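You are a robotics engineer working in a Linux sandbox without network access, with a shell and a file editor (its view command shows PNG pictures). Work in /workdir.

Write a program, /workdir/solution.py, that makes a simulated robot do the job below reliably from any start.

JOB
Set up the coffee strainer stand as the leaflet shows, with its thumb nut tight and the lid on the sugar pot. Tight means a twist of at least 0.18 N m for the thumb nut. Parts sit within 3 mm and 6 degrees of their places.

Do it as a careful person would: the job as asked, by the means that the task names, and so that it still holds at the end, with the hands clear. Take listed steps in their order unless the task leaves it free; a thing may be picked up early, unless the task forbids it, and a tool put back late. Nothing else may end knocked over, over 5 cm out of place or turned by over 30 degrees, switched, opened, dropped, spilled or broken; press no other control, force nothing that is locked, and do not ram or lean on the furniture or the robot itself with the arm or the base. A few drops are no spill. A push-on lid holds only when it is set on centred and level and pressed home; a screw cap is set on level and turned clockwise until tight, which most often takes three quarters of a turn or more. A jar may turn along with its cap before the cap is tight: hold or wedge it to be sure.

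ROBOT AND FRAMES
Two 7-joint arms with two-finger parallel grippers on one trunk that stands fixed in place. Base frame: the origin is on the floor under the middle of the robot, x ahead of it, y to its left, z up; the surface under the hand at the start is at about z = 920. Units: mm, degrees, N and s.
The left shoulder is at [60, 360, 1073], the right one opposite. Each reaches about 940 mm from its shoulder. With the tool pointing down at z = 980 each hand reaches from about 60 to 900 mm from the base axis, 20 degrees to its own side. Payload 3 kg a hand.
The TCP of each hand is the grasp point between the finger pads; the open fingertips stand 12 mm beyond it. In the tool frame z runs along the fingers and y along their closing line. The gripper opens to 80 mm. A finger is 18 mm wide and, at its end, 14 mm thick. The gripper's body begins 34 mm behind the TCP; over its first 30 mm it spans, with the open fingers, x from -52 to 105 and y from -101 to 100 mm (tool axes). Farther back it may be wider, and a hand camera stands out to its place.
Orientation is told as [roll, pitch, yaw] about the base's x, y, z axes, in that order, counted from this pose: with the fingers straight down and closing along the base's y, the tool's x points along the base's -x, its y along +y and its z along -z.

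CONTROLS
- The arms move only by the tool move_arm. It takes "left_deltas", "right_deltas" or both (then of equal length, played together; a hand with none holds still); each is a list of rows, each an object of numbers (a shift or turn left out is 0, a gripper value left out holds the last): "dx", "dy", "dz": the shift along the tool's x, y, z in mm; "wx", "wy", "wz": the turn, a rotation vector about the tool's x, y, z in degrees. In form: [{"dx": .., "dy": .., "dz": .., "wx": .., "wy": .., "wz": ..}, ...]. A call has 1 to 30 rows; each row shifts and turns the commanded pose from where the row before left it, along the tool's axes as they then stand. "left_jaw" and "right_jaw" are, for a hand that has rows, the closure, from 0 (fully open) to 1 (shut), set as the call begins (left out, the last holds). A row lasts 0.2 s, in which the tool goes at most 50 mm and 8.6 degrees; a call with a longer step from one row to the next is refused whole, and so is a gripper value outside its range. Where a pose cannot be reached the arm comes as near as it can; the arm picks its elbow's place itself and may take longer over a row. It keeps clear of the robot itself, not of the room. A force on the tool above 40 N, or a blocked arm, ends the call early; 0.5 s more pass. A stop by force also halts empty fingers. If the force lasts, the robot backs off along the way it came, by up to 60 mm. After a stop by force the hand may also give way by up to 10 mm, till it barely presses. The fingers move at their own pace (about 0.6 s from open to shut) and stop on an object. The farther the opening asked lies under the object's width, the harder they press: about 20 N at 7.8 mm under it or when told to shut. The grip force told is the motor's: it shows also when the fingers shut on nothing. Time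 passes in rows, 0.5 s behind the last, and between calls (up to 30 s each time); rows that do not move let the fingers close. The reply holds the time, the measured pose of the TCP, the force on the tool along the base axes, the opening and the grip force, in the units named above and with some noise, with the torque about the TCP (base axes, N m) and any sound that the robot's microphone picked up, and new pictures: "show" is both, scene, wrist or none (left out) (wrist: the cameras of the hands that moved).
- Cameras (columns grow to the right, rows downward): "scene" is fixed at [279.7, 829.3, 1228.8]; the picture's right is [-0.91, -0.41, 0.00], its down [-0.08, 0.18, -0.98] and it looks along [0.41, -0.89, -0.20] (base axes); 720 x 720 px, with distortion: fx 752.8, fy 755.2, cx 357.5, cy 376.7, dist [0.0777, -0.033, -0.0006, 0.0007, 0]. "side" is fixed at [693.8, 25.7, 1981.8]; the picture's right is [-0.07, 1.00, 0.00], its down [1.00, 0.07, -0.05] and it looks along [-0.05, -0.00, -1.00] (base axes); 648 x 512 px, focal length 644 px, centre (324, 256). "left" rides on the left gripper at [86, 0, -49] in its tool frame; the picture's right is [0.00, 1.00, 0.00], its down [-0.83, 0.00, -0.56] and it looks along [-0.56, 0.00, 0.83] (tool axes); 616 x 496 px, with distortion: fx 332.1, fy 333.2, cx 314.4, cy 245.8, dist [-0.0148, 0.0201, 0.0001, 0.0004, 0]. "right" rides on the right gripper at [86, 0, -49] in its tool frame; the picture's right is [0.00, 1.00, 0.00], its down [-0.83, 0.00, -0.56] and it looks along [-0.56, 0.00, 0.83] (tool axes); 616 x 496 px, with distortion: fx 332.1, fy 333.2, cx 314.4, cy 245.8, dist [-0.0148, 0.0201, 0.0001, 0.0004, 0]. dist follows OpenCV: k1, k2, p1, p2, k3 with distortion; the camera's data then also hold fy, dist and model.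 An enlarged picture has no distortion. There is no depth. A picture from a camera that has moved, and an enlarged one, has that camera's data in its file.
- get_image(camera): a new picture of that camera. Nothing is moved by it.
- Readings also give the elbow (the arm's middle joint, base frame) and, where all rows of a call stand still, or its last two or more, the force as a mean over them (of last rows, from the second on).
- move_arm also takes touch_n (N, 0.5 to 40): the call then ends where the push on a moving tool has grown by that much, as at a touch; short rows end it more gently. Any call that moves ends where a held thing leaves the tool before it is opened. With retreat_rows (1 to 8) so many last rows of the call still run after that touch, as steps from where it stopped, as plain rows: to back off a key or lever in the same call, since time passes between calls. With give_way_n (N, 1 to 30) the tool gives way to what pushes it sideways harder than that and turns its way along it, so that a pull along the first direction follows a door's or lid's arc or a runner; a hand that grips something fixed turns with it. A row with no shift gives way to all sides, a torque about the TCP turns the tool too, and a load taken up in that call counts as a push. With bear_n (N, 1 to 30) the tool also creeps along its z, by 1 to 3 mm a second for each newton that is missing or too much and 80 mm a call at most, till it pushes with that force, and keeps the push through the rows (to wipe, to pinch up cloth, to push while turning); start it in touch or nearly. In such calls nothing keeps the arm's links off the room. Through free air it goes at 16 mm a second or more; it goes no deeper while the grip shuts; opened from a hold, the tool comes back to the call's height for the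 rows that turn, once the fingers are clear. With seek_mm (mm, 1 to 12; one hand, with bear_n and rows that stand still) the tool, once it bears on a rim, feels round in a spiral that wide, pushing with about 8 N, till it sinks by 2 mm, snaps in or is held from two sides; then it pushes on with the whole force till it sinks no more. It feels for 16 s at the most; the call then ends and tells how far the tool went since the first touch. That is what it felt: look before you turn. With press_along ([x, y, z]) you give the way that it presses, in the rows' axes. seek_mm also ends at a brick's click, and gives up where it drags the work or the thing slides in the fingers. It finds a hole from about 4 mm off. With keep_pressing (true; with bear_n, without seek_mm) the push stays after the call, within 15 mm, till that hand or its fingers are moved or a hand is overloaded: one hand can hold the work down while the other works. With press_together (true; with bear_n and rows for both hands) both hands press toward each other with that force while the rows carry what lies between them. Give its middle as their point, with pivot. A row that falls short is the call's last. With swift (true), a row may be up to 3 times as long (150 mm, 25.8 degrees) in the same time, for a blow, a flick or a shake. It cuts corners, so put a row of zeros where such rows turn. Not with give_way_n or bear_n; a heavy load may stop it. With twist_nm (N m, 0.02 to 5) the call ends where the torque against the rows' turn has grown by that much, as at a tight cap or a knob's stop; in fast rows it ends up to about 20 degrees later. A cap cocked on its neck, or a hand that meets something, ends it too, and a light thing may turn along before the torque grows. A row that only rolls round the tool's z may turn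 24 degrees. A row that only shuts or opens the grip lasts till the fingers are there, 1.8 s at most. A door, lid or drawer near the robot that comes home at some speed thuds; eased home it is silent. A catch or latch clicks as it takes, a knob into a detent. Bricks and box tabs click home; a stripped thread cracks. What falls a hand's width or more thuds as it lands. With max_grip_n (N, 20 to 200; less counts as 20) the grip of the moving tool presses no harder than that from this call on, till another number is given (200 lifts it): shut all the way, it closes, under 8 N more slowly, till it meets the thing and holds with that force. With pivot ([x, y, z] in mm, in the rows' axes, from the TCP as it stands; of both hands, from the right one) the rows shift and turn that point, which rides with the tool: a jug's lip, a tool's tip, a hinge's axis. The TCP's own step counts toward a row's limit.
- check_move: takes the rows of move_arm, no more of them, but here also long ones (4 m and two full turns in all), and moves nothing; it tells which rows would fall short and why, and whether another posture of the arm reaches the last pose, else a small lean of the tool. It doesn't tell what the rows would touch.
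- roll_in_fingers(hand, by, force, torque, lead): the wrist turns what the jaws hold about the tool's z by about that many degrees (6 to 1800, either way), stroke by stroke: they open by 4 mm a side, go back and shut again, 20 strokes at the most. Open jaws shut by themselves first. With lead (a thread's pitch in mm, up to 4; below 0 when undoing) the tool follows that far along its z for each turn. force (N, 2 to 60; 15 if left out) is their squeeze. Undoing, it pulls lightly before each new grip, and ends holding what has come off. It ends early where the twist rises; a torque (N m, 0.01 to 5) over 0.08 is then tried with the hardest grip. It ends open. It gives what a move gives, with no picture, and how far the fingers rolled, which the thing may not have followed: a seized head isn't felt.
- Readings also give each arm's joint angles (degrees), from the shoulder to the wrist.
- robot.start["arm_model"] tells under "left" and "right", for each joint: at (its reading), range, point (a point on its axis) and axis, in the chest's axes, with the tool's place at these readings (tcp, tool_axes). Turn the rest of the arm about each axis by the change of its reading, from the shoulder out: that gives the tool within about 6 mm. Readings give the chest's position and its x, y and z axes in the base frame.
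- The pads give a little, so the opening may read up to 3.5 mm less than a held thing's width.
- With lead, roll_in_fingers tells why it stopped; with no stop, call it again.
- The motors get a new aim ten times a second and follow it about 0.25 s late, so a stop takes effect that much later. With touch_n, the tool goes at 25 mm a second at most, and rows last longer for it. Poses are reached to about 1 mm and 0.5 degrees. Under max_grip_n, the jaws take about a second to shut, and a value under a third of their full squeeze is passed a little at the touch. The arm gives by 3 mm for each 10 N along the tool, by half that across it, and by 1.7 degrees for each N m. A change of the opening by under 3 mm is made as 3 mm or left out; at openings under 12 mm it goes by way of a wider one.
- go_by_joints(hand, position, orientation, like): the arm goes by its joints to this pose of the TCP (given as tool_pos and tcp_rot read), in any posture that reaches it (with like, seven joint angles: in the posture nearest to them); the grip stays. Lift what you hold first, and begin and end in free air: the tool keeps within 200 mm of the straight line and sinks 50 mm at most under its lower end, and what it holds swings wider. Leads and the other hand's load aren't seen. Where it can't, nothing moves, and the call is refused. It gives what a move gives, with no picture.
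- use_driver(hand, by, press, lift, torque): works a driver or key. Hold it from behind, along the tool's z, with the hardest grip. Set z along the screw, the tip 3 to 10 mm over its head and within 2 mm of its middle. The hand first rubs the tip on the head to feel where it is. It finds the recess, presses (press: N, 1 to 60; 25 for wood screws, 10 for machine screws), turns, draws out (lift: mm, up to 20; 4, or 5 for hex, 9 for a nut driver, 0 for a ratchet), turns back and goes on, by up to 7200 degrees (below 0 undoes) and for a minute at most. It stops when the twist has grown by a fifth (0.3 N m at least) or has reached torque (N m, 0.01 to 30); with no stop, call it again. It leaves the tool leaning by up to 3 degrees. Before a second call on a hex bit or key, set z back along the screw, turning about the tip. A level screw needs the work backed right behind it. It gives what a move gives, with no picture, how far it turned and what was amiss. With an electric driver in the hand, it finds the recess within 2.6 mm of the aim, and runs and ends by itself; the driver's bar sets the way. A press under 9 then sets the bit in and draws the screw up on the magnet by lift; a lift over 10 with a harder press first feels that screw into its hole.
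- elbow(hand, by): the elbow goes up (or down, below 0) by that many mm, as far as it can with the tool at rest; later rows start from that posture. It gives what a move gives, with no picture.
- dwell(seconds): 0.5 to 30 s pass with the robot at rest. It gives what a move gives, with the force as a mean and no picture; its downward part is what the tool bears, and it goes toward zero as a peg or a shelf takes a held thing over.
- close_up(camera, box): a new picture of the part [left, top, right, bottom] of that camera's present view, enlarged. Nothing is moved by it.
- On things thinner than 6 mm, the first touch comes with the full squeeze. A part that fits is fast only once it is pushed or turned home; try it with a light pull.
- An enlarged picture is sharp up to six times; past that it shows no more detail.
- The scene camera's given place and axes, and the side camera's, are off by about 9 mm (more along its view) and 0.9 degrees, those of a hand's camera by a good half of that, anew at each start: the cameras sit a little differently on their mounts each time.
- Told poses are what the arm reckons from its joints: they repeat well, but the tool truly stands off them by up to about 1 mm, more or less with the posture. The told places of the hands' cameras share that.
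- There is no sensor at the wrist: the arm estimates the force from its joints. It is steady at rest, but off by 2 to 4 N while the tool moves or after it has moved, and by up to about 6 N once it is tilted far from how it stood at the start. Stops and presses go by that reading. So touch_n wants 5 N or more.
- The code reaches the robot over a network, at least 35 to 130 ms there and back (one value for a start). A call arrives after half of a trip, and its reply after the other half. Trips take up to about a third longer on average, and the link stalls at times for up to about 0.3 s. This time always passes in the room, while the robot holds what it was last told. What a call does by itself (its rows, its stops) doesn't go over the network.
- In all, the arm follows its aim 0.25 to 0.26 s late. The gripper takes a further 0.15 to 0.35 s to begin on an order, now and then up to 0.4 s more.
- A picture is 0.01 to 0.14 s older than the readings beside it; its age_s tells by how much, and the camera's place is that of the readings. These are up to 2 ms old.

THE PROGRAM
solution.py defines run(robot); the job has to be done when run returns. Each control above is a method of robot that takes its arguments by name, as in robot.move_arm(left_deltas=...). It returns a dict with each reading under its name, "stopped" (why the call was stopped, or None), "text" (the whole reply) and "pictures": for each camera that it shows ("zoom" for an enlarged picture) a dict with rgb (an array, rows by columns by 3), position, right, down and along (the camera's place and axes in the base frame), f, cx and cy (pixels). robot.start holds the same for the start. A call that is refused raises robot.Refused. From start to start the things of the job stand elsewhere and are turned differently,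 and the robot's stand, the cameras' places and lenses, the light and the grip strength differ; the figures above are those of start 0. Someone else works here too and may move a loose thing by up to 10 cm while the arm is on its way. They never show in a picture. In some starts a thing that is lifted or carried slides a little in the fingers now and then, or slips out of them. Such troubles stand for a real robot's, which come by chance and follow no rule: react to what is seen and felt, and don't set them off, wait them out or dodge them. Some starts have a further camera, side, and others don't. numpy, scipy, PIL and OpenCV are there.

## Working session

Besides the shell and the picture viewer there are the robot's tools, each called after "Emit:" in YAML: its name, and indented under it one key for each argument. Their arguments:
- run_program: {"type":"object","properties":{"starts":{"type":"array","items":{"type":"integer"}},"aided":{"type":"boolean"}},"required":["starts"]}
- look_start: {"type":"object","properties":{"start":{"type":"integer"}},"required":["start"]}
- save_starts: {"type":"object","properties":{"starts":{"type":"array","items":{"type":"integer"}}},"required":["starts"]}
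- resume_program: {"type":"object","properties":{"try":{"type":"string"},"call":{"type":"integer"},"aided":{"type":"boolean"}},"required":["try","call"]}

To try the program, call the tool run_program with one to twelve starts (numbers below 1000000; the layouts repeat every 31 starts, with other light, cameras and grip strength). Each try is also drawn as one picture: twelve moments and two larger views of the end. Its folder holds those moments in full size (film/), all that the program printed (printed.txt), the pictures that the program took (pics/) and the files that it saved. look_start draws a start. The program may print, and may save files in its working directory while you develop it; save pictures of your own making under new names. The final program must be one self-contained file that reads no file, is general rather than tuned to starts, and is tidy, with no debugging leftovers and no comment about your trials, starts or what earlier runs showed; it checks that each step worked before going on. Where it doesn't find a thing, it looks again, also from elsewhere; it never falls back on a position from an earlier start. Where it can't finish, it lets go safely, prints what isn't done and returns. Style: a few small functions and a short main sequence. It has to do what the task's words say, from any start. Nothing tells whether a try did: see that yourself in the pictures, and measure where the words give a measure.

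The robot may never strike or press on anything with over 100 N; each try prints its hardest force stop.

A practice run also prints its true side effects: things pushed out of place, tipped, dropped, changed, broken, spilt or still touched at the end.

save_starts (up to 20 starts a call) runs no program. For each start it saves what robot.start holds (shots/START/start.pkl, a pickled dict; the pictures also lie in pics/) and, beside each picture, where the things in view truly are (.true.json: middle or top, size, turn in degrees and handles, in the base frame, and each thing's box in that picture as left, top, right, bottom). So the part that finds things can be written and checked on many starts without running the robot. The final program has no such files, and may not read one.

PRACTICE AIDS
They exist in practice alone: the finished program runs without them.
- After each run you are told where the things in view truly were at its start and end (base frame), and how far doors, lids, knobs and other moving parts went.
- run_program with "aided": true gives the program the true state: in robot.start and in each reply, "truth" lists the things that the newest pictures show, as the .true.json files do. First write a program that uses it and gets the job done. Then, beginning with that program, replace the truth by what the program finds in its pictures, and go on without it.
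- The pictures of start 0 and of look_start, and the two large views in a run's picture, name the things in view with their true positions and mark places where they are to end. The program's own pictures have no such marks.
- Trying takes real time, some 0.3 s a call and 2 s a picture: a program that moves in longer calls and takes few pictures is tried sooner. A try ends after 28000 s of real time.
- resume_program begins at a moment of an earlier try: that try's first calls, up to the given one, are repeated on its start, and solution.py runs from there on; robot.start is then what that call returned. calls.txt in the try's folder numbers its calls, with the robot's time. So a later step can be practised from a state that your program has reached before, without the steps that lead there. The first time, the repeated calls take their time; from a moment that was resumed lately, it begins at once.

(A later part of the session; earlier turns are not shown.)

```bash
cd /workdir; cat dev/src/3_vision.py
```

```text
# ---------------------------------------------------------------- seeing

AREA = (300, 1100), (-480, 540)  # the part of the table that is searched, in x and y
FINGER = np.array([(x, y * np.interp(z, (-24, -4), (27.5, 14)), z) for x, y, z in
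                   product(np.linspace(-9.5, 9.5, 5), np.linspace(0, 1, 5), np.linspace(-34, 12, 11))])


def fingers(gap):
    """Points of the two fingers in the tool's frame."""
    return [(FINGER + (0, gap / 2, 0)) * (1, side, 1) for side in (1, -1)]


class Camera:
    """What is learnt about a hand's camera: how it truly sits on its mount, and the table's colour in it."""

    def __init__(self):
        self.mount, self.tint = EYE, None


class View:
    """An undistorted picture from a hand's camera."""

    def __init__(self, picture, camera, tool, gap, table):
        self.camera, self.tool, self.gap, self.told = camera, tool, gap, pose(picture['position'])
        self.told[:3, :3] = Rotation.from_matrix(np.c_[picture['right'], picture['down'], picture['along']]).as_matrix()
        self.lens = np.array([[picture['f'], 0, picture['cx']], [0, picture.get('fy', picture['f']), picture['cy']], [0, 0, 1]])
        size, distortion = picture['rgb'].shape[1::-1], np.array(picture.get('dist', np.zeros(5)))
        maps = cv2.initUndistortRectifyMap(self.lens, distortion, None, self.lens, size, cv2.CV_32FC1)
        rgb = cv2.remap(picture['rgb'], *maps, cv2.INTER_CUBIC, borderMode=cv2.BORDER_REPLICATE).astype(np.float32)
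        self.lab = cv2.cvtColor(rgb / 255, cv2.COLOR_RGB2Lab) * np.float32([1, 1.5, 1.5])
        red, green, blue = np.log(cv2.GaussianBlur(rgb, (0, 0), 1) + 4).transpose(2, 0, 1)
        self.tone = np.dstack([red - green, green - blue, green])
        self.measure_table(table)

    @property
    def pose(self):
        return self.told @ self.camera.mount

    def pixels(self, points, shift=EYE):
        p = apply(inv(self.pose @ shift), points) @ self.lens.T
        return p[..., :2] / np.maximum(p[..., 2:], 1)

    def sample(self, image, points):
        u, v = np.moveaxis(np.round(self.pixels(points)).astype(int), -1, 0)
        return image[v.clip(0, image.shape[0] - 1), u.clip(0, image.shape[1] - 1)]

    def covered(self, hulls):
        """The pixels at the border, and those near to the outlines of sets of points."""
        mask = np.zeros(self.tone.shape[:2], np.uint8)
        for points in hulls:
            points = points[apply(inv(self.pose), points)[:, 2] > 20]
            if len(points):
                cv2.fillConvexPoly(mask, cv2.convexHull(np.int32(self.pixels(points))), 1)
        return cv2.dilate(mask, np.ones((9, 9)), borderValue=1) > 0

    @property
    def open(self):
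        """The pixels that are neither at the border nor covered by a finger."""
        return ~self.covered([apply(self.tool, finger) for finger in fingers(self.gap)])

    def measure_table(self, table):
        """Takes the table's brightness from this picture, and its colour from the camera's first one."""
        points = np.array(list(product(range(400, 850, 10), range(-300, 350, 10), [table])))
        tones = self.sample(self.tone, points)[self.sample(self.open, points)]
        tone = np.median(tones if len(tones) else self.tone[self.open], axis=0)
        if self.camera.tint is None:
            self.camera.tint = tone[:2]
        self.tone -= np.r_[self.camera.tint, tone[2]]

    def coloured(self, thing):
        return (cv2.inRange(self.tone, *thing.colour.T) > 0) & self.open

    def snap(self, points, tangents, reach):
        """For each point of a model's edge: the nearest picture edge across it, its normal, and whether there is one."""
        pixels = self.pixels(points)
        along = unit(self.pixels(points + .1 * tangents) - pixels)
        across, offsets = along[:, ::-1] * (-1, 1), np.arange(-reach - 2, reach + 2.01, .5)
        lines = pixels[:, None] + across[:, None] * offsets[:, None]
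        profile = np.mean([cv2.remap(self.lab, np.float32(lines + k * along[:, None]), None, cv2.INTER_LINEAR,
                                     borderMode=cv2.BORDER_REPLICATE) for k in (-1, 0, 1)], axis=0)
        slope = norm(ndimage.gaussian_filter1d(profile, 1.5, axis=1, order=1), axis=2) * 2
        before, peak, after, offsets = slope[:, :-2], slope[:, 1:-1], slope[:, 2:], offsets[1:-1]
        merit = peak * ((peak >= before) & (peak > after) & (abs(offsets) <= reach)) * np.exp(-(offsets / reach) ** 2)
        best = np.arange(len(points)), merit.argmax(1)
        fine = .25 * (before - after)[best] / np.minimum((before - 2 * peak + after)[best], -1e-6)
        return pixels + across * (offsets[best[1]] + fine.clip(-.25, .25))[:, None], across, merit[best] > 1.2

    def plan(self, image, height, cell):
        """The image as it falls on the level plane at a height; rows run along y and columns along x."""
        plane = np.array([[cell, 0, AREA[0][0]], [0, cell, AREA[1][0]], [0, 0, height], [0, 0, 1]])
        size = tuple(int((high - low) / cell) for low, high in AREA)
        return cv2.warpPerspective(np.float32(image), self.lens @ inv(self.pose)[:3] @ plane, size,
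                                   flags=cv2.INTER_LINEAR | cv2.WARP_INVERSE_MAP)


def colour_guesses(thing, views, floor):
    """Poses in which a thing lying on the floor level covers its colour best, each also the other way round."""
    paint = apply(thing.rest, np.vstack(thing.patches))
    rest = pose((*-paint[:, :2].mean(0), 0)) @ thing.rest
    radius = norm(paint[:, :2] - paint[:, :2].mean(0), axis=1).max()
    cell, heights = max(1.5, radius / 25), paint[:, 2].min() + np.ptp(paint[:, 2]) * np.array([.2, .5, .8])
    plans = [sum(view.plan(view.coloured(thing), floor + z, cell) for view in views) /
             np.maximum(1, sum(view.plan(view.open, floor + z, cell) for view in views)) for z in heights]
    span = np.arange(-int(radius / cell) - 5, int(radius / cell) + 6) * cell
    grid = np.array(list(product(heights, span, span)))[:, ::-1]
    peaks = []
    for yaw in [0] if thing.round else range(0, 360, 5):
        distance = carve(thing.painted, apply(inv(pose(yaw=yaw) @ rest), grid)).reshape(3, len(span), len(span))
        body, halo = np.float32(distance < cell / 2), np.float32(abs(distance.min(0) - 3 * cell) < 1.5 * cell)
        score = sum(cv2.filter2D(plan, -1, layer) for plan, layer in zip(plans, body)) / body.sum()
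        score -= cv2.filter2D(np.min(plans, axis=0), -1, halo) / halo.sum()
        tops = np.argwhere((score > max(.15, .4 * score.max())) & (score == cv2.dilate(score, np.ones((15, 15)))))
        peaks += [(score[row, col], AREA[0][0] + col * cell, AREA[1][0] + row * cell, yaw) for row, col in tops]
    kept = []
    for _, x, y, yaw in sorted(peaks, reverse=True):
        if len(kept) < 5 and all(np.hypot(x - a, y - b) > radius / 3 or abs(wrap(yaw - c)) > 30 for a, b, c in kept):
            kept.append((x, y, yaw))
    return [pose((x, y, floor), yaw + flip) @ rest for x, y, yaw in kept for flip in ([0] if thing.round else [0, 180])]


def least_misfit(misfit, x, weights, blur, slack):
    """Robust least squares; `slack` tells how far each unknown is expected to be from zero."""
    for _ in range(4):
        error = misfit(x)
        slopes = np.stack([(misfit(x + change) - error) * 1e3 for change in np.eye(len(x)) / 1e3], axis=1)
        trust, prior = weights / (blur ** 2 + error ** 2), 1 / np.square(slack)
        x = x - np.linalg.solve(slopes.T * trust @ slopes + np.diag(prior), slopes.T @ (trust * error) + prior * x)
    return x


Fit = namedtuple('Fit', 'pose share mount')  # share: how much of the model's edges the pictures bear out; nan if none shows
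ON_TABLE = 10, 10, .3, .02, .02, 10          # how far a pose may be off: shifts along and turns about x, y and z
UNCALIBRATED = 10, 10, 12, .5, .5, 10
STEADY = 1, 1, .5, .05, .05, .3
LOOSE = 2, 2, 1, 2, 2, 3
FALLEN = 6, 6, 6, 10, 10, 10
IN_HAND = .7, .7, .7, .3, 1.5, .3
MOUNT = 5, 5, 10, .5, .5, .5


class Scene:
    """Where the things are believed to be."""

    def __init__(self):
        self.table, self.at = 920., {}

    def distance(self, points, limit, without=()):
        """The distance of points from the nearest thing, or `limit` if that is less."""
        distances = [THINGS[name].distance(apply(inv(T), points), limit) for name, T in self.at.items() if name not in without]
        return np.min(distances + [np.full(points.shape[:-1], limit)], axis=0)

    def shown(self, name, T, points, view):
        """Which of a thing's own points the view shows, were the thing in the pose T."""
        points = apply(T, points)
        shown = view.sample(view.open, points)
        sights = view.pose[:3, 3] - points[shown]
        depths = np.minimum(np.r_[1:16, 16:260:4], norm(sights, axis=1)[:, None])
        rays = points[shown, None] + unit(sights)[:, None] * depths[..., None]
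        distance = np.minimum(self.distance(rays, 2, [name]) - 1, THINGS[name].distance(apply(inv(T), rays), 1))
        shown[shown] = distance.min(1) > -.15
        return shown

    def marks(self, name, T, views):
        """For each view that shows the thing: the view, and the points and tangents of the edges it shows."""
        marks = []
        for view in views:
            points, tangents = THINGS[name].edges(apply(inv(T), view.pose[:3, 3]))
            shown = self.shown(name, T, points, view)
            if shown.sum() > 10:
                marks.append((view, points[shown], tangents[shown]))
        return marks

    def colour_share(self, name, T, view):
        """How much of the thing's painted patches has its colour in the view; None if that shows too little of them."""
        coloured, shares = cv2.dilate(np.uint8(view.coloured(THINGS[name])), np.ones((5, 5))), []
        for patch in THINGS[name].patches:
            patch = patch[::1 + len(patch) // 150]
            shown = self.shown(name, T, patch, view)
            if shown.mean() > .12:
                shares.append(view.sample(coloured, apply(T, patch[shown])).mean())
        return np.mean(shares) if shares else None

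    def fit(self, name, T, views, slack, reach=4, axes=None):
        """Moves the pose T till the model's edges lie on the pictures' edges, which are sought up to `reach` away.

        `slack` holds for the frame `axes` (the base's axes at the thing, if none). Six more values free the camera's
        mount; the edges are then first sought in each view by itself.
        """
        marks, axes = self.marks(name, T, views), pose(T[:3, 3]) if axes is None else axes
        if not marks:
            return Fit(T, np.nan, EYE)
        x = np.zeros(len(slack))

        def poses(x):
            return axes @ nudge(x[:6]) @ inv(axes) @ T, nudge(x[6:]) if len(x) > 6 else EYE

        def misfit(x):
            moved, mount = poses(x)
            return np.concatenate([((view.pixels(apply(moved, points), mount) - pixels) * across).sum(1)
                                   for (view, points, _), (pixels, across, _) in zip(marks, snaps)])

        scale = np.median([view.lens[0, 0] / norm(apply(T, points.mean(0)) - view.pose[:3, 3]) for view, points, _ in marks])
        seen = [self.sighting(name, T, view) if len(x) > 6 else T for view, _, _ in marks]
        for width in np.geomspace(max(2, reach * scale), 2, 5):
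            snaps = [view.snap(apply(S, points), tangents @ S[:3, :3].T, width) for S, (view, points, tangents) in zip(seen, marks)]
            weights = np.concatenate([found * min(1, 12 / len(found)) for _, _, found in snaps])
            x = least_misfit(misfit, x, weights, max(width / 4, .2 * scale), slack)
            moved, mount = poses(x)
            seen = [view.pose @ inv(mount) @ inv(view.pose) @ moved for view, _, _ in marks]
        share = np.mean((weights > 0) & (abs(misfit(x)) < max(.8, .5 * scale)))
        return Fit(moved @ pose(yaw=-step_to(T, moved)[5] * THINGS[name].round), share, mount)

    def sighting(self, name, T, view):
        """Where a thing seems to be in the view of a camera that may be well off its told place."""
        guesses = [pose((x, y, 0)) @ T for x, y in product((0, -18, 18), repeat=2)]
        return max((self.fit(name, guess, [view], UNCALIBRATED, 16) for guess in guesses), key=lambda fit: fit.share).pose

    def likeness(self, name, T, views, slack=ON_TABLE):
        """How well the edges and colours in the views agree with the thing lying about there, from 0 to 1."""
        scores = []
        for view in views:
            fit = self.fit(name, T, [view], slack, max(5, THINGS[name].step, 1.5 * slack[2]))
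            colour = self.colour_share(name, fit.pose, view)
            if fit.share > 0 and colour is not None:
                scores.append(fit.share * colour)
        return np.mean(scores) if scores else 0

    def search(self, name, views, slack=ON_TABLE):
        """Looks all over the table for a thing, and notes where it is. Tells whether it was found."""
        thing = THINGS[name]
        guesses = [T for T in colour_guesses(thing, views, self.table)
                   if self.distance(apply(T, thing.skin), 1, [name]).min() > -6]
        scores = [self.likeness(name, T, views, slack) for T in guesses]
        if max(scores, default=0) < .42:
            return False
        self.at[name] = self.fit(name, guesses[np.argmax(scores)], views, ON_TABLE, max(5, thing.step)).pose
        return True

    def evidence(self, name, view):
        """A picture that is 1 where only this thing accounts for its colour, 0 where it may be hidden, and else -1."""
        evidence = np.float32(2 * view.coloured(THINGS[name]) - 1) * view.open
        for other in set(self.at) - {name, 'base'}:
            covered = view.covered([apply(self.at[other], hull) for hull in THINGS[other].hulls])
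            if other == 'leaflet':  # its drawings have the parts' colours
                evidence[covered & (evidence > 0)] /= 2
            else:
                evidence[covered & (np.array_equal(THINGS[other].colour, THINGS[name].colour) | (evidence < 0))] = 0
        return cv2.GaussianBlur(evidence, (0, 0), 1.5)

    def spots(self, name, views, cell=4):
        """The places, at any height, where the views agree on a thing's colour; the likeliest come first."""
        evidence, corner = [self.evidence(name, view) for view in views], (AREA[0][0], AREA[1][0], self.table)
        votes = np.array([sum(view.plan(image, self.table + z, cell) for view, image in zip(views, evidence))
                          for z in range(0, 220, cell)])
        points = np.argwhere(votes > 1)[:, ::-1] * cell + corner
        votes[votes > 1] *= (self.distance(points, 12, set(THINGS) - {'leaflet'}) >= 12) & (self.distance(points, 1, ['beaker']) > -2)
        blobs, count = ndimage.label(votes > max(1.2, .6 * votes.max()))
        order = 1 + np.argsort(-ndimage.sum(votes ** 3, blobs, range(1, count + 1)))[:3]
        return [np.array(ndimage.center_of_mass(votes * (blobs == blob)))[::-1] * cell + corner for blob in order]

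    def tumble(self, name, spot, views):
        """Poses of a thing near a spot, turned any way, that cover its colour well: the best of a random search."""
        thing, random = THINGS[name], np.random.default_rng(0)
        paint, skin = random.permutation(np.vstack(thing.patches))[:100], random.permutation(thing.skin)[:100]
        normals, middle, evidence = thing.normals(paint), paint.mean(0), [self.evidence(name, view) for view in views]

        def merit(poses):
            points, total = apply(poses, paint - middle), 0
            for view, image in zip(views, evidence):
                facing = (unit(view.pose[:3, 3] - spot) @ poses[:, :3, :3] @ normals.T).clip(1e-3)
                total += np.average(view.sample(image, points), axis=1, weights=facing) / len(views)
            return total - (self.table - apply(poses, skin - middle)[..., 2].min(1)).clip(0) / 30

        poses = pose(spot) @ nudge(np.c_[np.zeros((3000, 3)), Rotation.random(3000, 0).as_rotvec(degrees=True)])
        merits = merit(poses)
        for size in np.geomspace(1, .08, 70):
            trials = poses @ nudge(random.normal(size=(len(poses), 6)) * size * np.repeat((2.5 * thing.step, 14), 3))
            better = merit(trials)
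            poses, merits = np.where((better > merits)[:, None, None], trials, poses), np.maximum(better, merits)
            best = np.argsort(-merits)[:max(400, int(.94 * len(poses)))]
            poses, merits = poses[best], merits[best]
        kept = []
        for T in poses:
            if len(kept) < 24 and all(norm((K - T)[:3, 3]) > 4 * thing.step or
                                      norm((K @ thing.turns - T)[:, :3, :3], axis=(1, 2)).min() > .5 for K in kept):
                kept.append(T)
        return [T @ pose(-middle) for T in kept]

    def settle(self, name, guesses, views):
        """Notes the pose, near one of the guesses, in which a thing agrees best with the views. Tells whether one does."""
        found = []
        for T in guesses:
            fit = self.fit(name, self.fit(name, T, views, FALLEN, 2 * THINGS[name].step).pose, views, FALLEN, THINGS[name].step)
            colours = [share for share in (self.colour_share(name, fit.pose, view) for view in views) if share is not None]
            points = apply(fit.pose, THINGS[name].skin)
            afloat = min(points[:, 2].min() - self.table, self.distance(points, 20, [name]).min())
            score = fit.share * np.mean(colours or 0) - max(0, abs(afloat) - 1.5) / 15
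            if score > .4:  # of two poses that fit, the one that accounts for more edges is the likelier
                found.append((score * sum(len(mark[1]) for mark in self.marks(name, fit.pose, views)) ** .25, fit.pose))
        if found:
            self.at[name] = self.fit(name, max(found, key=lambda item: item[0])[1], views, FALLEN, 2).pose
        return bool(found)
```

```bash
cd /workdir; cat dev/src/4_arm.py dev/src/5_plan.py
```

```text
# ---------------------------------------------------------------- the arms' reach and bulk

SIDE = {'left': 1, 'right': -1}
PAD, CAMERA = lift(4), np.array([86, 0, -49])  # the middle of the finger pads and the lens, in the tool's frame
HAND = np.vstack([loft.skin(9) for loft in (
    Loft((-110, -34), (16, 4), (16, 97)),                     # body
    Loft((-85, -47), 1, (11, 44), at=pose((-40, 0, 0))),      # box on its back
    Loft((-78, -46), 1, (15, 12), at=pose((90, 0, 0))),       # camera
    Loft((0, 60), 6, at=pose((30, 0, -100), pitch=58)),       # its bracket
    Loft((-260, -110), 46),                                   # wrist
    Loft((-150, -110), 30, (0, 58)))])


def posture(hand, tools):
    """For poses of the tool, with the elbow up: the strain (over 1 is too near a limit), the wrist's place and its spin."""
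    shoulder, (x, y, z, tcp) = np.array([60, 360 * SIDE[hand], 1073]), np.moveaxis(np.array(tools)[..., :3, :], -1, 0)
    forearm = unit(tcp - 207 * z - shoulder)
    for _ in range(6):
        link = unit(np.cross(z, np.cross(forearm, z)))
        wrist = tcp - 207 * z - 88 * link
        reach, out = norm(wrist - shoulder, axis=-1), unit(wrist - shoulder)
        side = unit(np.cross((0, 0, 1), out))
        dip = np.arccos(((reach ** 2 + 392.8 ** 2 - 326.6 ** 2) / (2 * reach * 392.8)).clip(-1, 1))[..., None] + np.radians(12.1)
        forearm = out * np.cos(dip) - np.cross(out, side) * np.sin(dip)
    bend, swivel = (np.degrees(np.arccos((a * b).sum(-1).clip(-1, 1))) for a, b in ((forearm, z), (np.cross(link, z), side)))
    spin = wrap(np.degrees(np.arctan2(-(link * y).sum(-1), -(link * x).sum(-1))) + 45 * SIDE[hand])
    strains = (reach - 620) / 88, (420 - reach) / 90, (45 - bend) / 38, (swivel - 60) / 45, (abs(spin) - 100) / 45
    return np.max(strains, axis=0).clip(0), wrist, spin


def angles(hand, tool):
    """Yaw, pitch and roll of the tool, with the yaw in the turn that the wrist's range allows."""
    roll, pitch, yaw = Rotation.from_matrix((tool @ DOWN)[:3, :3]).as_euler('xyz', degrees=True)
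    near = posture(hand, tool)[2] - 45 * SIDE[hand] + np.degrees(np.arctan2(tool[1, 3] - 360 * SIDE[hand], tool[0, 3] - 60))
    return np.array([near + wrap(yaw - near), pitch, roll])


def line(corners, step):
    """Tool poses along straight lines through corners (x, y, z, yaw, pitch, roll); what is held level stays level."""
    poses = []
    for a, b in zip(corners, corners[1:]):
        count = int(np.ceil(max(norm((b - a)[:3]) / step, norm((b - a)[3:]) / 6.5, 1e-6)))
        poses += [pose(p[:3], *p[3:]) @ DOWN for p in np.linspace(a, b, count + 1)[1:]]
    return poses


def viewpoint(target, distance, yaw, slope):
    """The tool's pose from which its camera looks at a point, along a yaw and down by a slope."""
    tool = pose(yaw=yaw, pitch=slope - 56) @ DOWN
    return pose(target - apply(tool, CAMERA + distance * np.array([-.56, 0, .83]))) @ tool


def bulk(hand, tool, gap):
    """Points of the hand, and the middle of the wrist joint."""
    return apply(tool, np.vstack([HAND, *fingers(gap)])), posture(hand, tool)[1]


def clearance(scene, hand, tool, gap, without=(), load=np.zeros((0, 3))):
    """How far the hand and its load (points in the tool's frame) keep from the things, and from the table."""
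    points, wrist = bulk(hand, tool, gap)
    points = np.vstack([points, apply(tool, load)])
    things = min(scene.distance(points, 30, without).min(), scene.distance(wrist[None], 100, without)[0] - 65)
    return things, min(points[:, 2].min(), wrist[2] - 65) - scene.table


# ---------------------------------------------------------------- choosing grips

Grip = namedtuple('Grip', 'tool width cost')  # the tool's pose in the part's frame; the cost of seating the part by it
Part = namedtuple('Part', 'support seat depth catch play grips rests')
Move = namedtuple('Move', 'hand grip goal final cost')
TILTS, HEADINGS = (0, 15, 25, 35, 45, -15, -30), range(0, 360, 15)
STANDOFF = 75


def grip(place, tilt, width, cost=np.inf, roll=0):
    """A grip with the pads at a place, closing along its y. A tilt above 0 raises the camera."""
    return Grip(place @ pose(roll=roll) @ pose(pitch=tilt) @ DOWN @ inv(PAD), width, cost)


def lean(tilt):
    """Upright hands are best, and a raised camera is better than a lowered one."""
    return (tilt / (60 if tilt > 0 else 18)) ** 2


def above(level, tilt):
    """The height of the pads' middle at which the fingertips just clear a level."""
    return level + 2.5 + 8 * np.cos(np.radians(tilt)) + 9.5 * abs(np.sin(np.radians(tilt)))


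def round_grips(level, width, headings=(0,)):
    """Grips across an upright round part, with the fingertips above a level."""
    return [grip(pose((0, 0, above(level, tilt)), yaw), tilt, width, lean(tilt)) for yaw, tilt in product(headings, TILTS)]


def righting_grips(middle, reach, width, headings=(0,)):
    """Grips across a fallen round part, up to `reach` from its middle toward the end that the hand is at."""
    return [grip(pose((0, 0, middle + reach * np.cos(np.radians(tilt))), yaw), side * tilt, width)
            for yaw, side, tilt in product(headings, (1, -1), (45, 60, 75, 90, 105, 120, 135, 165))]


def post_grips():
    """Slanted grips can stand the post up; the others serve to shift it on the table."""
    return [grip(pose((11 - above(0, 90 + tilt), 0, z)), tilt, 22, abs(z - 104) / 40 + abs(tilt + 50) / 60)
            for tilt, z in product((-45, -50, -60), (104, 94, 84))] + \
           [grip(pose((-4, 0, z), pitch=-90) @ pose(yaw=yaw), tilt, 22)
            for yaw, tilt, z in product((0, 180), (0, 25), (88, 70, 106, 55, 120))]


def ring_grips():
    """Grips across the tongue can set the arm on the post; those on the ring's wall serve to shift it."""
    return [grip(pose((0, -8, above(0, tilt)), yaw), tilt, 32, lean(tilt)) for yaw, tilt in product((90, 270), TILTS)] + \
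           [grip(RING_SPOT @ pose(yaw=yaw) @ pose((0, 34.5, above(0, tilt)), flip), tilt, 11)
            for yaw, flip, tilt in product(range(45, 316, 30), (0, 180), (0, 20, 35))]


def handle_grips():
    """The camera measures the strainer best from the side of its rim."""
    return [grip(pose((60, 0, 11), yaw), tilt, 12, lean(tilt) + (roll / 50) ** 2 + yaw / 180, roll)
            for yaw, tilt, roll in product((0, 180), TILTS, range(-180, 180, 15))]


# In the leaflet's order. `seat` is in the support's frame; a part overlaps its support by `depth`, closely by `catch`.
# It is on its seat if it is off by less than `play` in mm and twice that in degrees. `rests` are other ways to lay it down.
ON_SIDE = pose(roll=90)
PARTS = {
    'post': Part('base', POST_SPOT @ lift(7), 21, 21, 5, post_grips(), []),
    'mug': Part('base', MUG_SPOT @ pose((0, 0, 23), 200), 5, 5, 2.6,
                round_grips(33, 56, HEADINGS) + righting_grips(29, 20, 56, HEADINGS),
                [ON_SIDE @ pose(yaw=-31.5), ON_SIDE @ pose(yaw=211.5)]),
    'pot': Part('base', POT_SPOT @ lift(23), 5, 5, 2.6, round_grips(20, 50) + righting_grips(23, 10, 50), [ON_SIDE]),
    'lid': Part('pot', lift(38.6), 7, 7, 2.6, round_grips(12, 14) + righting_grips(8.5, 0, 50), [pose(roll=55)]),
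    'ring arm': Part('post', lift(156), 28, 13, 5, ring_grips(), []),
    'nut': Part('post', lift(176), 8, 8, 5, round_grips(0, 26.3) + righting_grips(8, 9, 26.3), [ON_SIDE]),
    'strainer': Part('ring arm', RING_SPOT @ lift(14), 58, 8, 2.6, handle_grips(), []),
}


def seat(scene, name):
    return scene.at[PARTS[name].support] @ PARTS[name].seat


def hover(name):
    """How high a part is lifted before it goes sideways."""
    return PARTS[name].depth + 22


def leeway(scene, hand, name, tool, grip):
    """The least clearance of the barely open hand on its ways to and from a grip; 0 if it would touch anything."""
    gap, least = grip.width + 6, np.inf
    for back in map(lift, (0, -20, -45, -STANDOFF)):
        things, table = clearance(scene, hand, tool @ back, gap, [name])
        if min(things, table + 1) < 1.5 or THINGS[name].distance(bulk(hand, grip.tool @ back, gap)[0], 5).min() < 1.5:
            return 0
        least = min(least, things)
    return least * (clearance(scene, hand, lift(hover(name)) @ tool, gap, [name])[0] > 1.5)


def efforts(scene, hand, name, tools):
    """What it costs an arm to work at poses of the tool; infinite where it can't."""
    strain = np.max([posture(hand, T)[0] for T in (tools, tools @ lift(-STANDOFF), lift(hover(name)) @ tools)], axis=0)
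    lowest = (tools[..., 2, :3] @ HAND[ConvexHull(HAND).vertices].T).min(-1) + tools[..., 2, 3]
    return np.where((strain < 1) & (lowest > scene.table + 3), strain ** 2 + strain ** 6 + (1 + tools[..., 2, 2]) / 2, np.inf)


def stages(scene, name):
    """Free places where a part can be laid down for another grip, each with its cost; the cheapest come first."""
    thing, found = THINGS[name], []
    rests = [thing.rest, *map(thing.lying, PARTS[name].rests)]
    spots = [(*spot, scene.table) for spot in product(range(450, 750, 60), range(-240, 400, 60))]
    for kind, spot, turn in product(range(len(rests)), [scene.at['beaker'][:3, 3]] if name == 'strainer' else spots, spins(12)):
        place = pose(spot) @ turn @ rests[kind]
        if scene.distance(apply(place, thing.skin), 30, [name] + ['beaker'] * (name == 'strainer')).min() >= 30:
            found.append((place, .3 + .5 * (kind > 0) + norm(spot - scene.at[name][:3, 3]) / 1000))
    return sorted(found, key=lambda stage: stage[1])


def cheapest(costs):
    """The cheapest chain from place 0 to place 1, as pairs (place, hold), given the costs of holding the part at the places."""
    onward = np.where(np.arange(len(costs)) == 1, 0, np.inf)
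    for _ in range(5):
        held = (costs + onward[:, None]).min(0)
        onward = np.minimum(onward, (costs + held).min(1) + 1)
    chain, place = [], 0
    while place != 1 and onward[place] < np.inf:
        hold = np.argmin(costs[place] + held)
        chain += [(place, hold), (place := np.argmin(costs[:, hold] + onward), hold)]
    return chain


def first_move(scene, name, goal, failed=(), stops=()):
    """The first move of the easiest way to a goal, or None. `failed` lists hands and poses that led to trouble."""
    grips, turns = PARTS[name].grips, THINGS[name].turns
    places, holds = np.array([scene.at[name], goal, *(place for place, _ in stops)]), list(product(SIDE, grips))
    tools = (places[:, None] @ turns)[:, :, None] @ np.array([grip.tool for grip in grips])
    costs = np.concatenate([efforts(scene, hand, name, tools) +
                            sum(norm((tools - tool)[..., :3, :3], axis=(3, 4)) < .6 for other, tool in failed if other == hand) / 3
                            for hand in SIDE], axis=2)
    costs[1] += [grip.cost for _, grip in holds]
    costs[2:] += np.reshape([cost for _, cost in stops], (-1, 1, 1))
    least, checked = costs.min(1), set()
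    while chain := [(p, np.argmin(costs[p, :, h]), h) for p, h in cheapest(least)]:
        if checked.issuperset(chain):
            (_, taken, h), (p, put, _) = chain[:2]
            hand, grip = holds[h]
            return Move(hand, grip._replace(tool=turns[taken] @ grip.tool), places[p] @ turns[put] @ inv(turns[taken]),
                        p == 1, sum(costs[link] for link in chain))
        for p, t, h in set(chain) - checked:  # what stands near the hand is reckoned only for chains that come into question
            hand, grip = holds[h]
            room = leeway(scene, hand, name, places[p] @ turns[t] @ grip.tool, grip)
            costs[p, t, h] += max(0, 3 / room - .2) if room else np.inf
            least[p, h] = costs[p, :, h].min()
        checked.update(chain)


def plan(scene, name, failed=()):
    """The next move of a part: to its seat, or else to a place from which it is easier to bring there."""
    move = first_move(scene, name, seat(scene, name), failed)
    return move if move and move.cost < 5 else first_move(scene, name, seat(scene, name), failed, stages(scene, name))
```

```bash
cd /workdir; cat dev/src/6_arm.py
```

```text
# ---------------------------------------------------------------- one arm

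class Arm:
    """An arm, its camera, and the part that it holds."""

    def __init__(self, robot, hand, scene):
        self.robot, self.hand, self.scene, self.camera = robot, hand, scene, Camera()
        self.load, self.hold, self.origin = None, EYE, EYE  # the part's name, its pose in the tool's frame, and where it lay
        self.read(robot.start)
        self.easy_joints = self.joints

    def read(self, reply):
        roll, pitch, yaw = reply[self.hand + '_tcp_rot']
        self.tool = pose(reply[self.hand + '_tool_pos'], yaw, pitch, roll) @ DOWN
        self.gap, self.torque = reply[self.hand + '_finger_gap'], reply[self.hand + '_wrist_torque']
        self.joints = reply[self.hand + '_joint angles']
        if self.load and (self.gap < 4 or 'left the tool' in reply['text']):
            name, self.load = self.load, None
            del self.scene.at[name]
            raise Trouble(f'the {name} has slipped out of the fingers')
        if self.load:
            self.scene.at[self.load] = self.tool @ self.hold

    def send(self, poses, **options):
        """Goes through poses, one a row. Tells whether it got to the end."""
        for first in range(0, len(poses), 30):
            batch = poses[first:first + 30]
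            rows = [dict(zip(('dx', 'dy', 'dz', 'wx', 'wy', 'wz'), step_to(a, b).tolist()))
                    for a, b in zip([self.tool, *batch], batch)]
            reply = self.robot.move_arm(**{self.hand + '_deltas': rows}, **options)
            self.read(reply)
            if reply['stopped'] or norm(step_to(self.tool, batch[-1])) > 10:
                return False
        return True

    def open_to(self, gap):
        self.send([self.tool], **{self.hand + '_jaw': float(np.clip(1 - gap / 80, 0, 1))})

    def let_go(self, gap):
        """Opens the fingers a little, draws them back, and opens them wide."""
        self.load = None
        self.open_to(gap)
        self.slide(self.tool @ lift(-STANDOFF), 10)
        self.open_to(80)

    def corner(self, tool):
        return np.r_[tool[:3, 3], angles(self.hand, tool)]

    def slide(self, goal, step=25, **options):
        """Goes straight to a pose. Tells whether it got there."""
        return self.send(line([self.corner(self.tool), self.corner(goal)], step), **options)

    def room(self, tool):
        load = apply(self.hold, THINGS[self.load].skin) if self.load else np.zeros((0, 3))
        return min(clearance(self.scene, self.hand, tool, self.gap, [self.load], load))

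    def route(self, goal):
        """Poses that lead to the goal within reach and clear of all things: straight, or else higher and nearer."""
        start, end = self.corner(self.tool), self.corner(goal)
        room = min(self.room(self.tool), self.room(goal)) - 2
        strain = max(1, *posture(self.hand, [self.tool, goal])[0]) + .1
        detours = [[start, end]]
        for rise, pull in product((0, 50, 100, 160, 220), (0, .15, .3)):
            a, b = start.copy(), end.copy()
            a[2] = b[2] = max(start[2], end[2]) + rise
            pulled = [np.r_[c[:2] + pull * ((60, 360 * SIDE[self.hand]) - c[:2]), c[2:]] for c in (a, b)]
            detours += [[start, a, *pulled, b, end], [start, *pulled, end], [start, a, pulled[1], end], [start, pulled[0], b, end]]
        for margin, corners in product((20, 12, 5), detours):
            poses = line(corners, 30 if self.load else 40)
            if posture(self.hand, poses)[0].max() < strain and all(self.room(tool) >= min(room, margin) for tool in poses):
                return poses
        raise Trouble(f'the {self.hand} arm finds no clear way')

    def aim(self, goal, held=EYE):
        """Takes out the last half millimetre by which the tool, or a pose held in it, misses the goal."""
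        for _ in range(4):
            miss = step_to(self.tool @ held, goal @ held)
            if norm(miss[:3]) < .35 and norm(miss[3:]) < .4:
                break
            self.send([self.tool @ held @ nudge(.6 * miss) @ inv(held)])

    def feel_in(self):
        """Presses the held part down lightly and feels round with it till it sinks."""
        down = (-self.tool[2, :3]).tolist()
        self.read(self.robot.move_arm(**{self.hand + '_deltas': [{}, {}]}, bear_n=6, seek_mm=3, press_along=down))

    def travel(self, goal):
        if not self.send(self.route(goal)):
            raise Trouble(f'the {self.hand} arm was stopped on its way')

    def look(self):
        picture = self.robot.get_image(camera=self.hand)['pictures'][self.hand]
        return View(picture, self.camera, self.tool, self.gap, self.scene.table)

    def look_from(self, tool):
        """Takes a picture from a pose, or from as near to it as the arm reaches with ease."""
        inward = unit(np.array([60 - tool[0, 3], 360 * SIDE[self.hand] - tool[1, 3], 0]))
        poses = [pose(inward * distance) @ tool for distance in range(0, 300, 15)]
        self.send(self.route(poses[np.argmin(posture(self.hand, poses)[0].clip(.8))]))
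        return self.look()

    def viewpoints(self, target, distance):
        """Easy poses from which the camera has a free line of sight toward a place."""
        tools = [viewpoint(target, distance, yaw, slope) for yaw, slope in product(range(0, 360, 20), (42, 56, 72))]
        return [tool for tool in tools if posture(self.hand, tool)[0] < .8 and self.room(tool) > 25 and
                self.scene.distance(np.linspace(apply(tool, CAMERA), target, 30)[:18], 10).min() >= 10]

    def look_round(self, tools, count):
        """Takes pictures from those of the poses that lie farthest apart."""
        eyes = np.array([apply(tool, CAMERA) for tool in tools])
        chosen = [np.argmax(norm(eyes - eyes.mean(0), axis=1))]
        while len(chosen) < count:
            chosen.append(np.argmax(norm(eyes[:, None] - eyes[chosen], axis=2).min(1)))
        tools = sorted((tools[k] for k in chosen), key=lambda tool: angles(self.hand, tool)[0])
        ends = [norm(self.corner(tool) - self.corner(self.tool)) for tool in (tools[0], tools[-1])]
        return [self.look_from(tool) for tool in (tools if ends[0] < ends[1] else tools[::-1])]

    @property
    def wound_up(self):
        return max(abs(self.joints[0]), abs(self.joints[2])) > 80

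    def park(self):
        """Goes out of the way, and unwinds the shoulder if it has wound up."""
        place = [420, 450 * SIDE[self.hand], self.scene.table + 340]
        if norm(step_to(self.tool, pose(place) @ DOWN)) > 15:
            self.travel(pose(place) @ DOWN)
        if self.wound_up:
            with suppress(self.robot.Refused):
                self.read(self.robot.go_by_joints(hand=self.hand, position=place, orientation=[0, 0, 0], like=self.easy_joints))
```

```bash
cd /workdir; cat dev/src/7_job.py
```

```text
# ---------------------------------------------------------------- turning the nut

PITCH, THREAD = 1, 6  # the nut's lead, and how far it runs down the stud
KNURL = 30            # the angle from one flat of its rim to the next
TIGHT = .2            # N m


def stroke_plan(scene, nut):
    """The hand, grip, first heading and span that allow the longest easy strokes about the nut."""
    plans = []
    for hand, grip in product(SIDE, round_grips(1, 26.3)):
        tools = nut @ spins(len(HEADINGS)) @ grip.tool
        strains = posture(hand, tools)[0]
        free = np.array([strain < .95 and leeway(scene, hand, 'nut', tool, grip) > 0 for strain, tool in zip(strains, tools)])
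        for first, count in product(range(len(tools)), range(3, 14, 2)):
            span = np.arange(first, first + count) % len(tools)
            if free[span].all():
                cost = 6 / (count - 1) + grip.cost + strains[span].max() ** 2
                plans.append((cost, hand, grip, HEADINGS[first], HEADINGS.step * (count - 1)))
    if not plans:
        raise Trouble('no hand can turn the nut')
    return min(plans, key=lambda plan: plan[0])[1:]


class Strokes:
    """A hand that turns the nut: it grips, turns clockwise through a span, opens and swings back."""

    def __init__(self, arm, nut, grip, low, span):
        self.arm, self.nut, self.grip, self.low, self.high, self.span = arm, nut, grip, low, low + span, span
        self.clear = grip.width + 14

    def tool(self, heading, height=0):
        return self.nut @ pose((0, 0, height), heading) @ self.grip.tool

    def swing(self, start, end, height=0, step=7.5):
        if not self.arm.send([self.tool(heading, height) for heading in np.linspace(start, end, 2 + int(abs(end - start) / step))[1:]]):
            raise Trouble('the hand was stopped at the nut')

    def stroke(self, height, step):
        self.arm.open_to(0)
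        if abs(self.arm.gap + .2 - self.grip.width) > 1.2:
            raise Trouble('the fingers have no hold on the nut')
        self.swing(self.high, self.low, height, step)
        self.arm.open_to(self.clear)
        self.swing(self.low, self.high, height)

    def torques(self, gap):
        """The torque on the hand at short steps of a tightening turn."""
        self.arm.open_to(gap)
        headings, torques = self.high - np.arange(3, min(self.span, 3 * KNURL) + 1, 3), []
        for heading in headings:
            self.arm.send([self.tool(heading)] * 3)
            torques.append(self.arm.torque[2])
        self.arm.open_to(self.clear)
        self.swing(headings[-1], self.high)
        return np.array(torques)

    def twist(self):
        """The peak of the twist that the nut withstands, which swells and ebbs as the fingers ride over the knurl."""
        torques = self.torques(0) - self.torques(self.clear)
        return torques.mean() + 2 * abs(np.mean(torques * np.exp(2j * np.pi * 3 * np.arange(len(torques)) / KNURL)))

    def run_down(self):
        """Runs the nut down the stud and turns on slowly till it is tight. Returns the twist that it withstands."""
        for turned in np.arange(0, THREAD / PITCH + .5, self.span / 360):
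            self.stroke(max(0, THREAD - turned * PITCH), 7.5)
        for _ in range(3):
            for _ in range(0, 720, self.span):
                self.stroke(0, 3)
            if (twist := self.twist()) > TIGHT:
                break
        if twist < TIGHT / 2:
            raise Trouble('the nut does not get tight')
        return twist


# ---------------------------------------------------------------- keeping track of the things

OVERVIEWS = (580, 200, 0, 72), (700, 170, -160, 88)  # aim of the left camera in x and y, its yaw and slope; the right mirrors it
SPARE_VIEWS = (780, 330, -90, 70), (450, 250, -90, 80), (520, 0, -30, 60)
BASE_VIEWS = (20, 0, 230, -180, 85), (-30, 0, 230, -90, 55), (0, 40, 300, 45, 60), (0, 0, 240, 0, 45)


class Eyes:
    """Finds and measures the things with the two arms' cameras, and knows which parts are on their seats."""

    def __init__(self, robot):
        self.scene, self.seated = Scene(), []
        self.arms = {hand: Arm(robot, hand, self.scene) for hand in SIDE}

    def use(self, hand):
        """The arm to work with, once the other is out of its way."""
        for other in self.arms.values():
            if other.hand != hand or other.wound_up:
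                other.park()
        return self.arms[hand]

    def overview(self, hand, aims):
        arm, side = self.use(hand), SIDE[hand]
        arm.open_to(80)
        return [arm.look_from(viewpoint((x, y * side, self.scene.table), 410, yaw * side, slope)) for x, y, yaw, slope in aims]

    def circle(self, target, distance, count):
        """Views of a place from several sides, taken by the arm that gets round it best."""
        options = {hand: arm.viewpoints(target, distance) for hand, arm in self.arms.items()}
        hand = max(options, key=lambda hand: len(options[hand]))
        return self.use(hand).look_round(options[hand], count) if options[hand] else []

    def calibrate(self, hand):
        """Learns how a camera sits on its hand from views of the base. Returns views of the table."""
        scene, arm, side, views = self.scene, self.arms[hand], SIDE[hand], self.overview(hand, OVERVIEWS)

        def base_shows(views):
            return any(scene.search('base', [view], UNCALIBRATED) for view in views[::-1])

        if not (base_shows(views) or base_shows(self.overview(hand, SPARE_VIEWS))):
            raise Trouble('the base is not to be seen')
        views += [arm.look_from(viewpoint(scene.at['base'][:3, 3] + (x, y * side, 28), distance, yaw * side, slope))
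                  for x, y, distance, yaw, slope in BASE_VIEWS]
        fit = max((scene.fit('base', scene.at['base'] @ turn, views, (10, 10, 1, .02, .02, 5) + MOUNT, 20) for turn in spins(2)),
                  key=lambda fit: fit.share)
        if not fit.share > .55:
            raise Trouble('the views of the base do not agree')
        scene.at['base'], arm.camera.mount = fit.pose, arm.camera.mount @ fit.mount
        return views[:3]

    def survey(self):
        """Calibrates the cameras and looks for the things as they are laid out. Tells whether all parts were found."""
        views, missing = [view for hand in SIDE for view in self.calibrate(hand)], ['leaflet', *PARTS]
        for hand in (None, *SIDE):
            views += self.overview(hand, SPARE_VIEWS) if hand and missing else []
            missing = [name for name in missing if not self.scene.search(name, views)]
        self.note_beaker()
        return not set(missing) & set(PARTS)

    def look_again(self):
        """Finds whatever is no longer where it was."""
        scene, views = self.scene, [view for hand in SIDE for view in self.overview(hand, OVERVIEWS)]
        base = scene.at['base']
        if scene.likeness('base', base, views) < .5 and scene.search('base', views):
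            self.carry_along(base)
        for name in PARTS:
            if name not in self.seated and (name not in scene.at or scene.likeness(name, scene.at[name], views) < .55):
                self.find(name, views)
        self.note_beaker()
        self.inspect()

    def find(self, name, views):
        """Looks closely at the places where a part may have got to, however it lies, till it is found."""
        scene, thing = self.scene, THINGS[name]
        former = [scene.at.pop(name)] if name in scene.at else []
        for hand in (None, *SIDE):
            views = views + (self.overview(hand, SPARE_VIEWS) if hand else [])
            for spot in scene.spots(name, views) + ([] if hand else [scene.at['base'][:3, 3] + (0, 0, 120)]):
                close = self.circle(spot, 220 + norm(thing.high - thing.low) / 2, 4)
                spot = min(scene.spots(name, close + views) or [spot], key=lambda other: norm(other - spot))
                if close and scene.settle(name, former + colour_guesses(thing, close, scene.table) + scene.tumble(name, spot, close), close):
                    return

    def note_beaker(self):
        """The beaker stands under the strainer as long as that hangs in it."""
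        place = self.scene.at.get('strainer', EYE) @ inv(THINGS['strainer'].rest)
        if abs(place[2, 3] - self.scene.table) < 6 and place[2, 2] > .95:
            self.scene.at['beaker'] = pose((*place[:2, 3], self.scene.table))

    def carry_along(self, base):
        """Lets the seated parts follow the base from its former pose."""
        for name in self.seated:
            self.scene.at[name] = self.scene.at['base'] @ inv(base) @ self.scene.at[name]

    def measure(self, name, views, slack, axes=None):
        """Corrects a thing's pose from views that show it; the search for its edges widens till most of them are found."""
        former = self.scene.at[name]
        fit = self.scene.fit(name, former, views, slack, 3, axes)
        for reach in (7, 14):
            if fit.share < .75:
                wider = self.scene.fit(name, former, views, np.multiply(slack, reach / 3), reach, axes)
                fit = wider if wider.share > fit.share + .05 else fit
        if fit.share < .45:
            self.seated = [other for other in self.seated if other != name]
            raise Trouble(f'the {name} is not where it should be')
        self.scene.at[name] = fit.pose
        if name == 'base':
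            self.carry_along(former)

    def miss(self, name):
        """By how many mm and degrees a part is off its seat. The nut may be anywhere on its thread."""
        goal, thing = seat(self.scene, name), THINGS[name]
        self.scene.at[name] = min(self.scene.at[name] @ thing.turns, key=lambda T: norm(step_to(goal, T)[3:]))
        miss = step_to(goal, self.scene.at[name])
        miss[2] -= np.clip(miss[2], -THREAD, 0) * (name == 'nut')
        return norm(miss[:3]), norm(miss[3:5] if thing.round else miss[3:])

    def inspect(self):
        """Measures the stand from several sides, and notes which parts are on their seats."""
        views = self.circle(apply(self.scene.at['base'], np.array([-10, 0, 110 if 'lid' in self.seated else 70])), 300, 3)
        self.measure('base', views, STEADY)
        seated = []
        for name, part in PARTS.items():
            if name in self.scene.at and part.support in ('base', *seated) and self.miss(name)[0] < 20:
                if not (name == 'pot' and 'lid' in self.scene.at and self.miss('lid')[0] < 20):  # the lid hides its rim
                    self.measure(name, views, LOOSE)
                distance, angle = self.miss(name)
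                if distance < part.play and angle < 2 * part.play:
                    seated.append(name)
                    self.scene.at[name][2, 3] = self.scene.at[name][2, 3] if name == 'nut' else seat(self.scene, name)[2, 3]
        self.seated = seated

    def check_surroundings(self, view):
        for name in set(self.scene.at) - {'beaker', 'leaflet', *self.seated}:
            share = self.scene.colour_share(name, self.scene.at[name], view)
            if share is not None and share < .2:
                raise Trouble(f'the {name} has been moved')

    def watch(self, arm, support=None):
        """Measures the held part and what it goes onto in one picture."""
        view = arm.look()
        self.measure(arm.load, [view], IN_HAND, arm.tool @ PAD)
        arm.hold = inv(arm.tool) @ self.scene.at[arm.load]
        if support:
            self.measure(support, [view], STEADY)


# ---------------------------------------------------------------- the job

STEPS = 'survey', 'recover', 'make_room', 'post', 'mug', 'pot', 'lid', 'ring arm', 'nut', 'tighten', 'strainer', 'straighten'
DROOP = pose(roll=5)  # how the ring arm hangs on the post till the nut clamps it
TRIES = 12


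class Job:
    """The steps of the job. A step that is a part's name brings that part to its seat; the others are methods."""

    def __init__(self, robot):
        self.eyes, self.done, self.failed = Eyes(robot), set(), {name: [] for name in PARTS}
        self.scene = self.eyes.scene

    def to_do(self):
        return [step for step in STEPS if step not in self.done and step not in self.eyes.seated]

    def do(self, step):
        if step in PARTS:
            self.bring(step)
        else:
            getattr(self, step)()
            self.done.add(step)

    def survey(self):
        if self.eyes.survey():
            self.done.add('recover')

    def recover(self):
        self.withdraw()
        self.eyes.look_again()

    def withdraw(self):
        """Puts back what a hand still holds, and takes the hands away."""
        for arm in self.eyes.arms.values():
            if arm.load:
                arm.slide(lift(hover(arm.load)) @ arm.tool, 8)
                arm.travel(lift(hover(arm.load)) @ arm.origin @ inv(arm.hold))
                arm.slide(lift(-3) @ arm.origin @ inv(arm.hold), 2, touch_n=8)
                self.scene.at[arm.load] = arm.origin
            if arm.gap < 75:
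                arm.let_go(arm.gap + 8)
        for arm in self.eyes.arms.values():
            arm.park()

    def make_room(self):
        """Moves aside any part that no hand would get at once the earlier parts stand in their places."""
        future = Scene()
        future.at.update(self.scene.at)
        for name in PARTS:
            if name in self.scene.at and not plan(future, name):
                places = [place for place, _ in stages(self.scene, name) if norm((place - self.scene.at['base'])[:2, 3]) > 190]
                move = next(filter(None, (first_move(self.scene, name, place) for place in places[:60])), None)
                self.carry(name, move, None)
            future.at[name] = seat(future, name)

    def bring(self, name):
        if name not in self.scene.at:
            raise Trouble(f'the {name} is not to be seen')
        move = plan(self.scene, name, self.failed[name])
        self.carry(name, move, PARTS[name].support if move and move.final else None)
        if move.final:
            self.scene.at[name] = seat(self.scene, name) @ (DROOP if name == 'ring arm' else EYE)
            self.eyes.inspect()

    def carry(self, name, move, support):
        """Picks a part up and puts it onto a support, or else onto the table."""
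        if not move:
            raise Trouble(f'no grip is found for the {name}')
        self.failed[name] += [(move.hand, place @ move.grip.tool) for place in (self.scene.at[name], move.goal)]
        goal = inv(self.scene.at.get(support, EYE)) @ move.goal
        arm = self.grasp(name, move)
        arm.load, arm.hold, arm.origin = name, inv(move.grip.tool), self.scene.at[name]
        if not arm.slide(lift(hover(name)) @ arm.tool, 8):
            raise Trouble(f'the {name} does not come up')
        self.eyes.watch(arm)
        self.put(arm, support, goal)
        arm.let_go(self.opening(arm, name, arm.tool, move.grip))
        self.scene.at[name] = self.scene.at.get(support, EYE) @ goal
        del self.failed[name][-2:]

    def opening(self, arm, name, tool, grip):
        """A gap that shares out the free room between the inside and the outside of the fingers."""
        return grip.width + 6 + np.clip(leeway(self.scene, arm.hand, name, tool, grip) - 3, 0, 12)

    def grasp(self, name, move):
        """Looks at a part again and again on the way in, and shuts the fingers on it. Returns the arm."""
        eyes, arm = self.eyes, self.eyes.use(move.hand)

        def tool(back=0):
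            return self.scene.at[name] @ move.grip.tool @ lift(-back)

        arm.open_to(80)
        for back in (2 * STANDOFF, STANDOFF):
            view = arm.look_from(tool(back))
            eyes.check_surroundings(view)
            eyes.measure(name, [view], ON_TABLE)
        arm.open_to(self.opening(arm, name, tool(), move.grip))
        for back in (STANDOFF / 2, 0):
            if not arm.slide(tool(back), 4, touch_n=9):
                raise Trouble(f'the fingers met something on their way to the {name}')
            eyes.measure(name, [arm.look()], np.minimum(ON_TABLE, STEADY))
        if norm(step_to(arm.tool, tool())[:3]) > 3:
            raise Trouble(f'the {name} has shifted')
        arm.aim(tool())
        arm.open_to(0)
        if abs(arm.gap + .7 - move.grip.width) > 3:
            raise Trouble(f'the fingers have no hold on the {name}')
        return arm

    def put(self, arm, support, place):
        """Lowers the held part onto a place, given in its support's frame, and tries again while it stands too high."""
        name, catch = arm.load, PARTS[arm.load].catch

        def goal():
            return self.scene.at.get(support, EYE) @ place

        arm.travel(lift(hover(name)) @ goal() @ inv(arm.hold))
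        self.eyes.watch(arm, support)
        for trial in range(5):
            arm.slide(lift(catch + 5) @ goal() @ inv(arm.hold), 4, touch_n=9)
            self.eyes.watch(arm, support)
            tool = goal() @ inv(arm.hold)
            arm.aim(lift(catch + 3) @ tool, arm.hold)
            if trial and support:
                arm.feel_in()
            arm.slide(lift(tool[2, 3] - arm.tool[2, 3] - 3) @ arm.tool, 1.2, touch_n=8)
            self.eyes.watch(arm)
            height = self.scene.at[name][2, 3] - goal()[2, 3]
            if -3.5 < height < (2 if support else 4):
                return
            arm.slide(lift(catch + 5 - height) @ arm.tool, 4)
        raise Trouble(f'the {name} does not go in')

    def tighten(self):
        scene = self.scene
        for name in ('post', 'ring arm'):
            scene.at[name] = seat(scene, name)
        nut = pose((*(scene.at['nut'] + seat(scene, 'nut'))[:2, 3] / 2, seat(scene, 'nut')[2, 3] - THREAD))
        hand, *strokes = stroke_plan(scene, nut)
        arm = self.eyes.use(hand)
        strokes = Strokes(arm, nut, *strokes)
        arm.travel(strokes.tool(strokes.high, THREAD) @ lift(-STANDOFF))
        arm.open_to(strokes.clear)
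        if not arm.slide(strokes.tool(strokes.high, THREAD), 4, touch_n=9):
            raise Trouble('the fingers met something on their way to the nut')
        print(f'The nut withstands a twist of {strokes.run_down():.2f} N m.')
        arm.let_go(strokes.clear)
        scene.at['nut'] = seat(scene, 'nut') @ lift(-THREAD)

    def straighten(self):
        """Sets the post upright in its socket, and the ring arm, which the nut has dragged round, in line with the base."""
        scene, ring = self.scene, RING_SPOT[:3, 3]
        for _ in range(2):
            shift = seat(scene, 'post') @ PARTS['ring arm'].seat @ inv(scene.at['ring arm'])
            points = apply(scene.at['ring arm'], np.array([0 * ring, ring]))
            move = first_move(scene, 'ring arm', scene.at['ring arm'])
            if not move or norm(apply(shift, points) - points, axis=1).max() < 2:
                return
            arm = self.grasp('ring arm', move)
            arm.aim(shift @ arm.tool)
            for name in ('post', 'ring arm', 'nut', 'strainer'):
                scene.at[name] = shift @ scene.at[name]
            arm.let_go(self.opening(arm, 'ring arm', arm.tool, move.grip))
            self.eyes.inspect()


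def run(robot):
    job, tries = Job(robot), Counter()
    while job.to_do() and tries[step := job.to_do()[0]] < TRIES:
        tries[step] += 1
        try:
            job.do(step)
        except Exception as trouble:
            print(f'Trouble: {trouble}.')
            job.done.discard('recover')
    with suppress(Trouble, robot.Refused):
        job.withdraw()
    left = [step for step in job.to_do() if step != 'recover']
    print('Not done: ' + ', '.join(left) if left else 'The stand is set up.')
```

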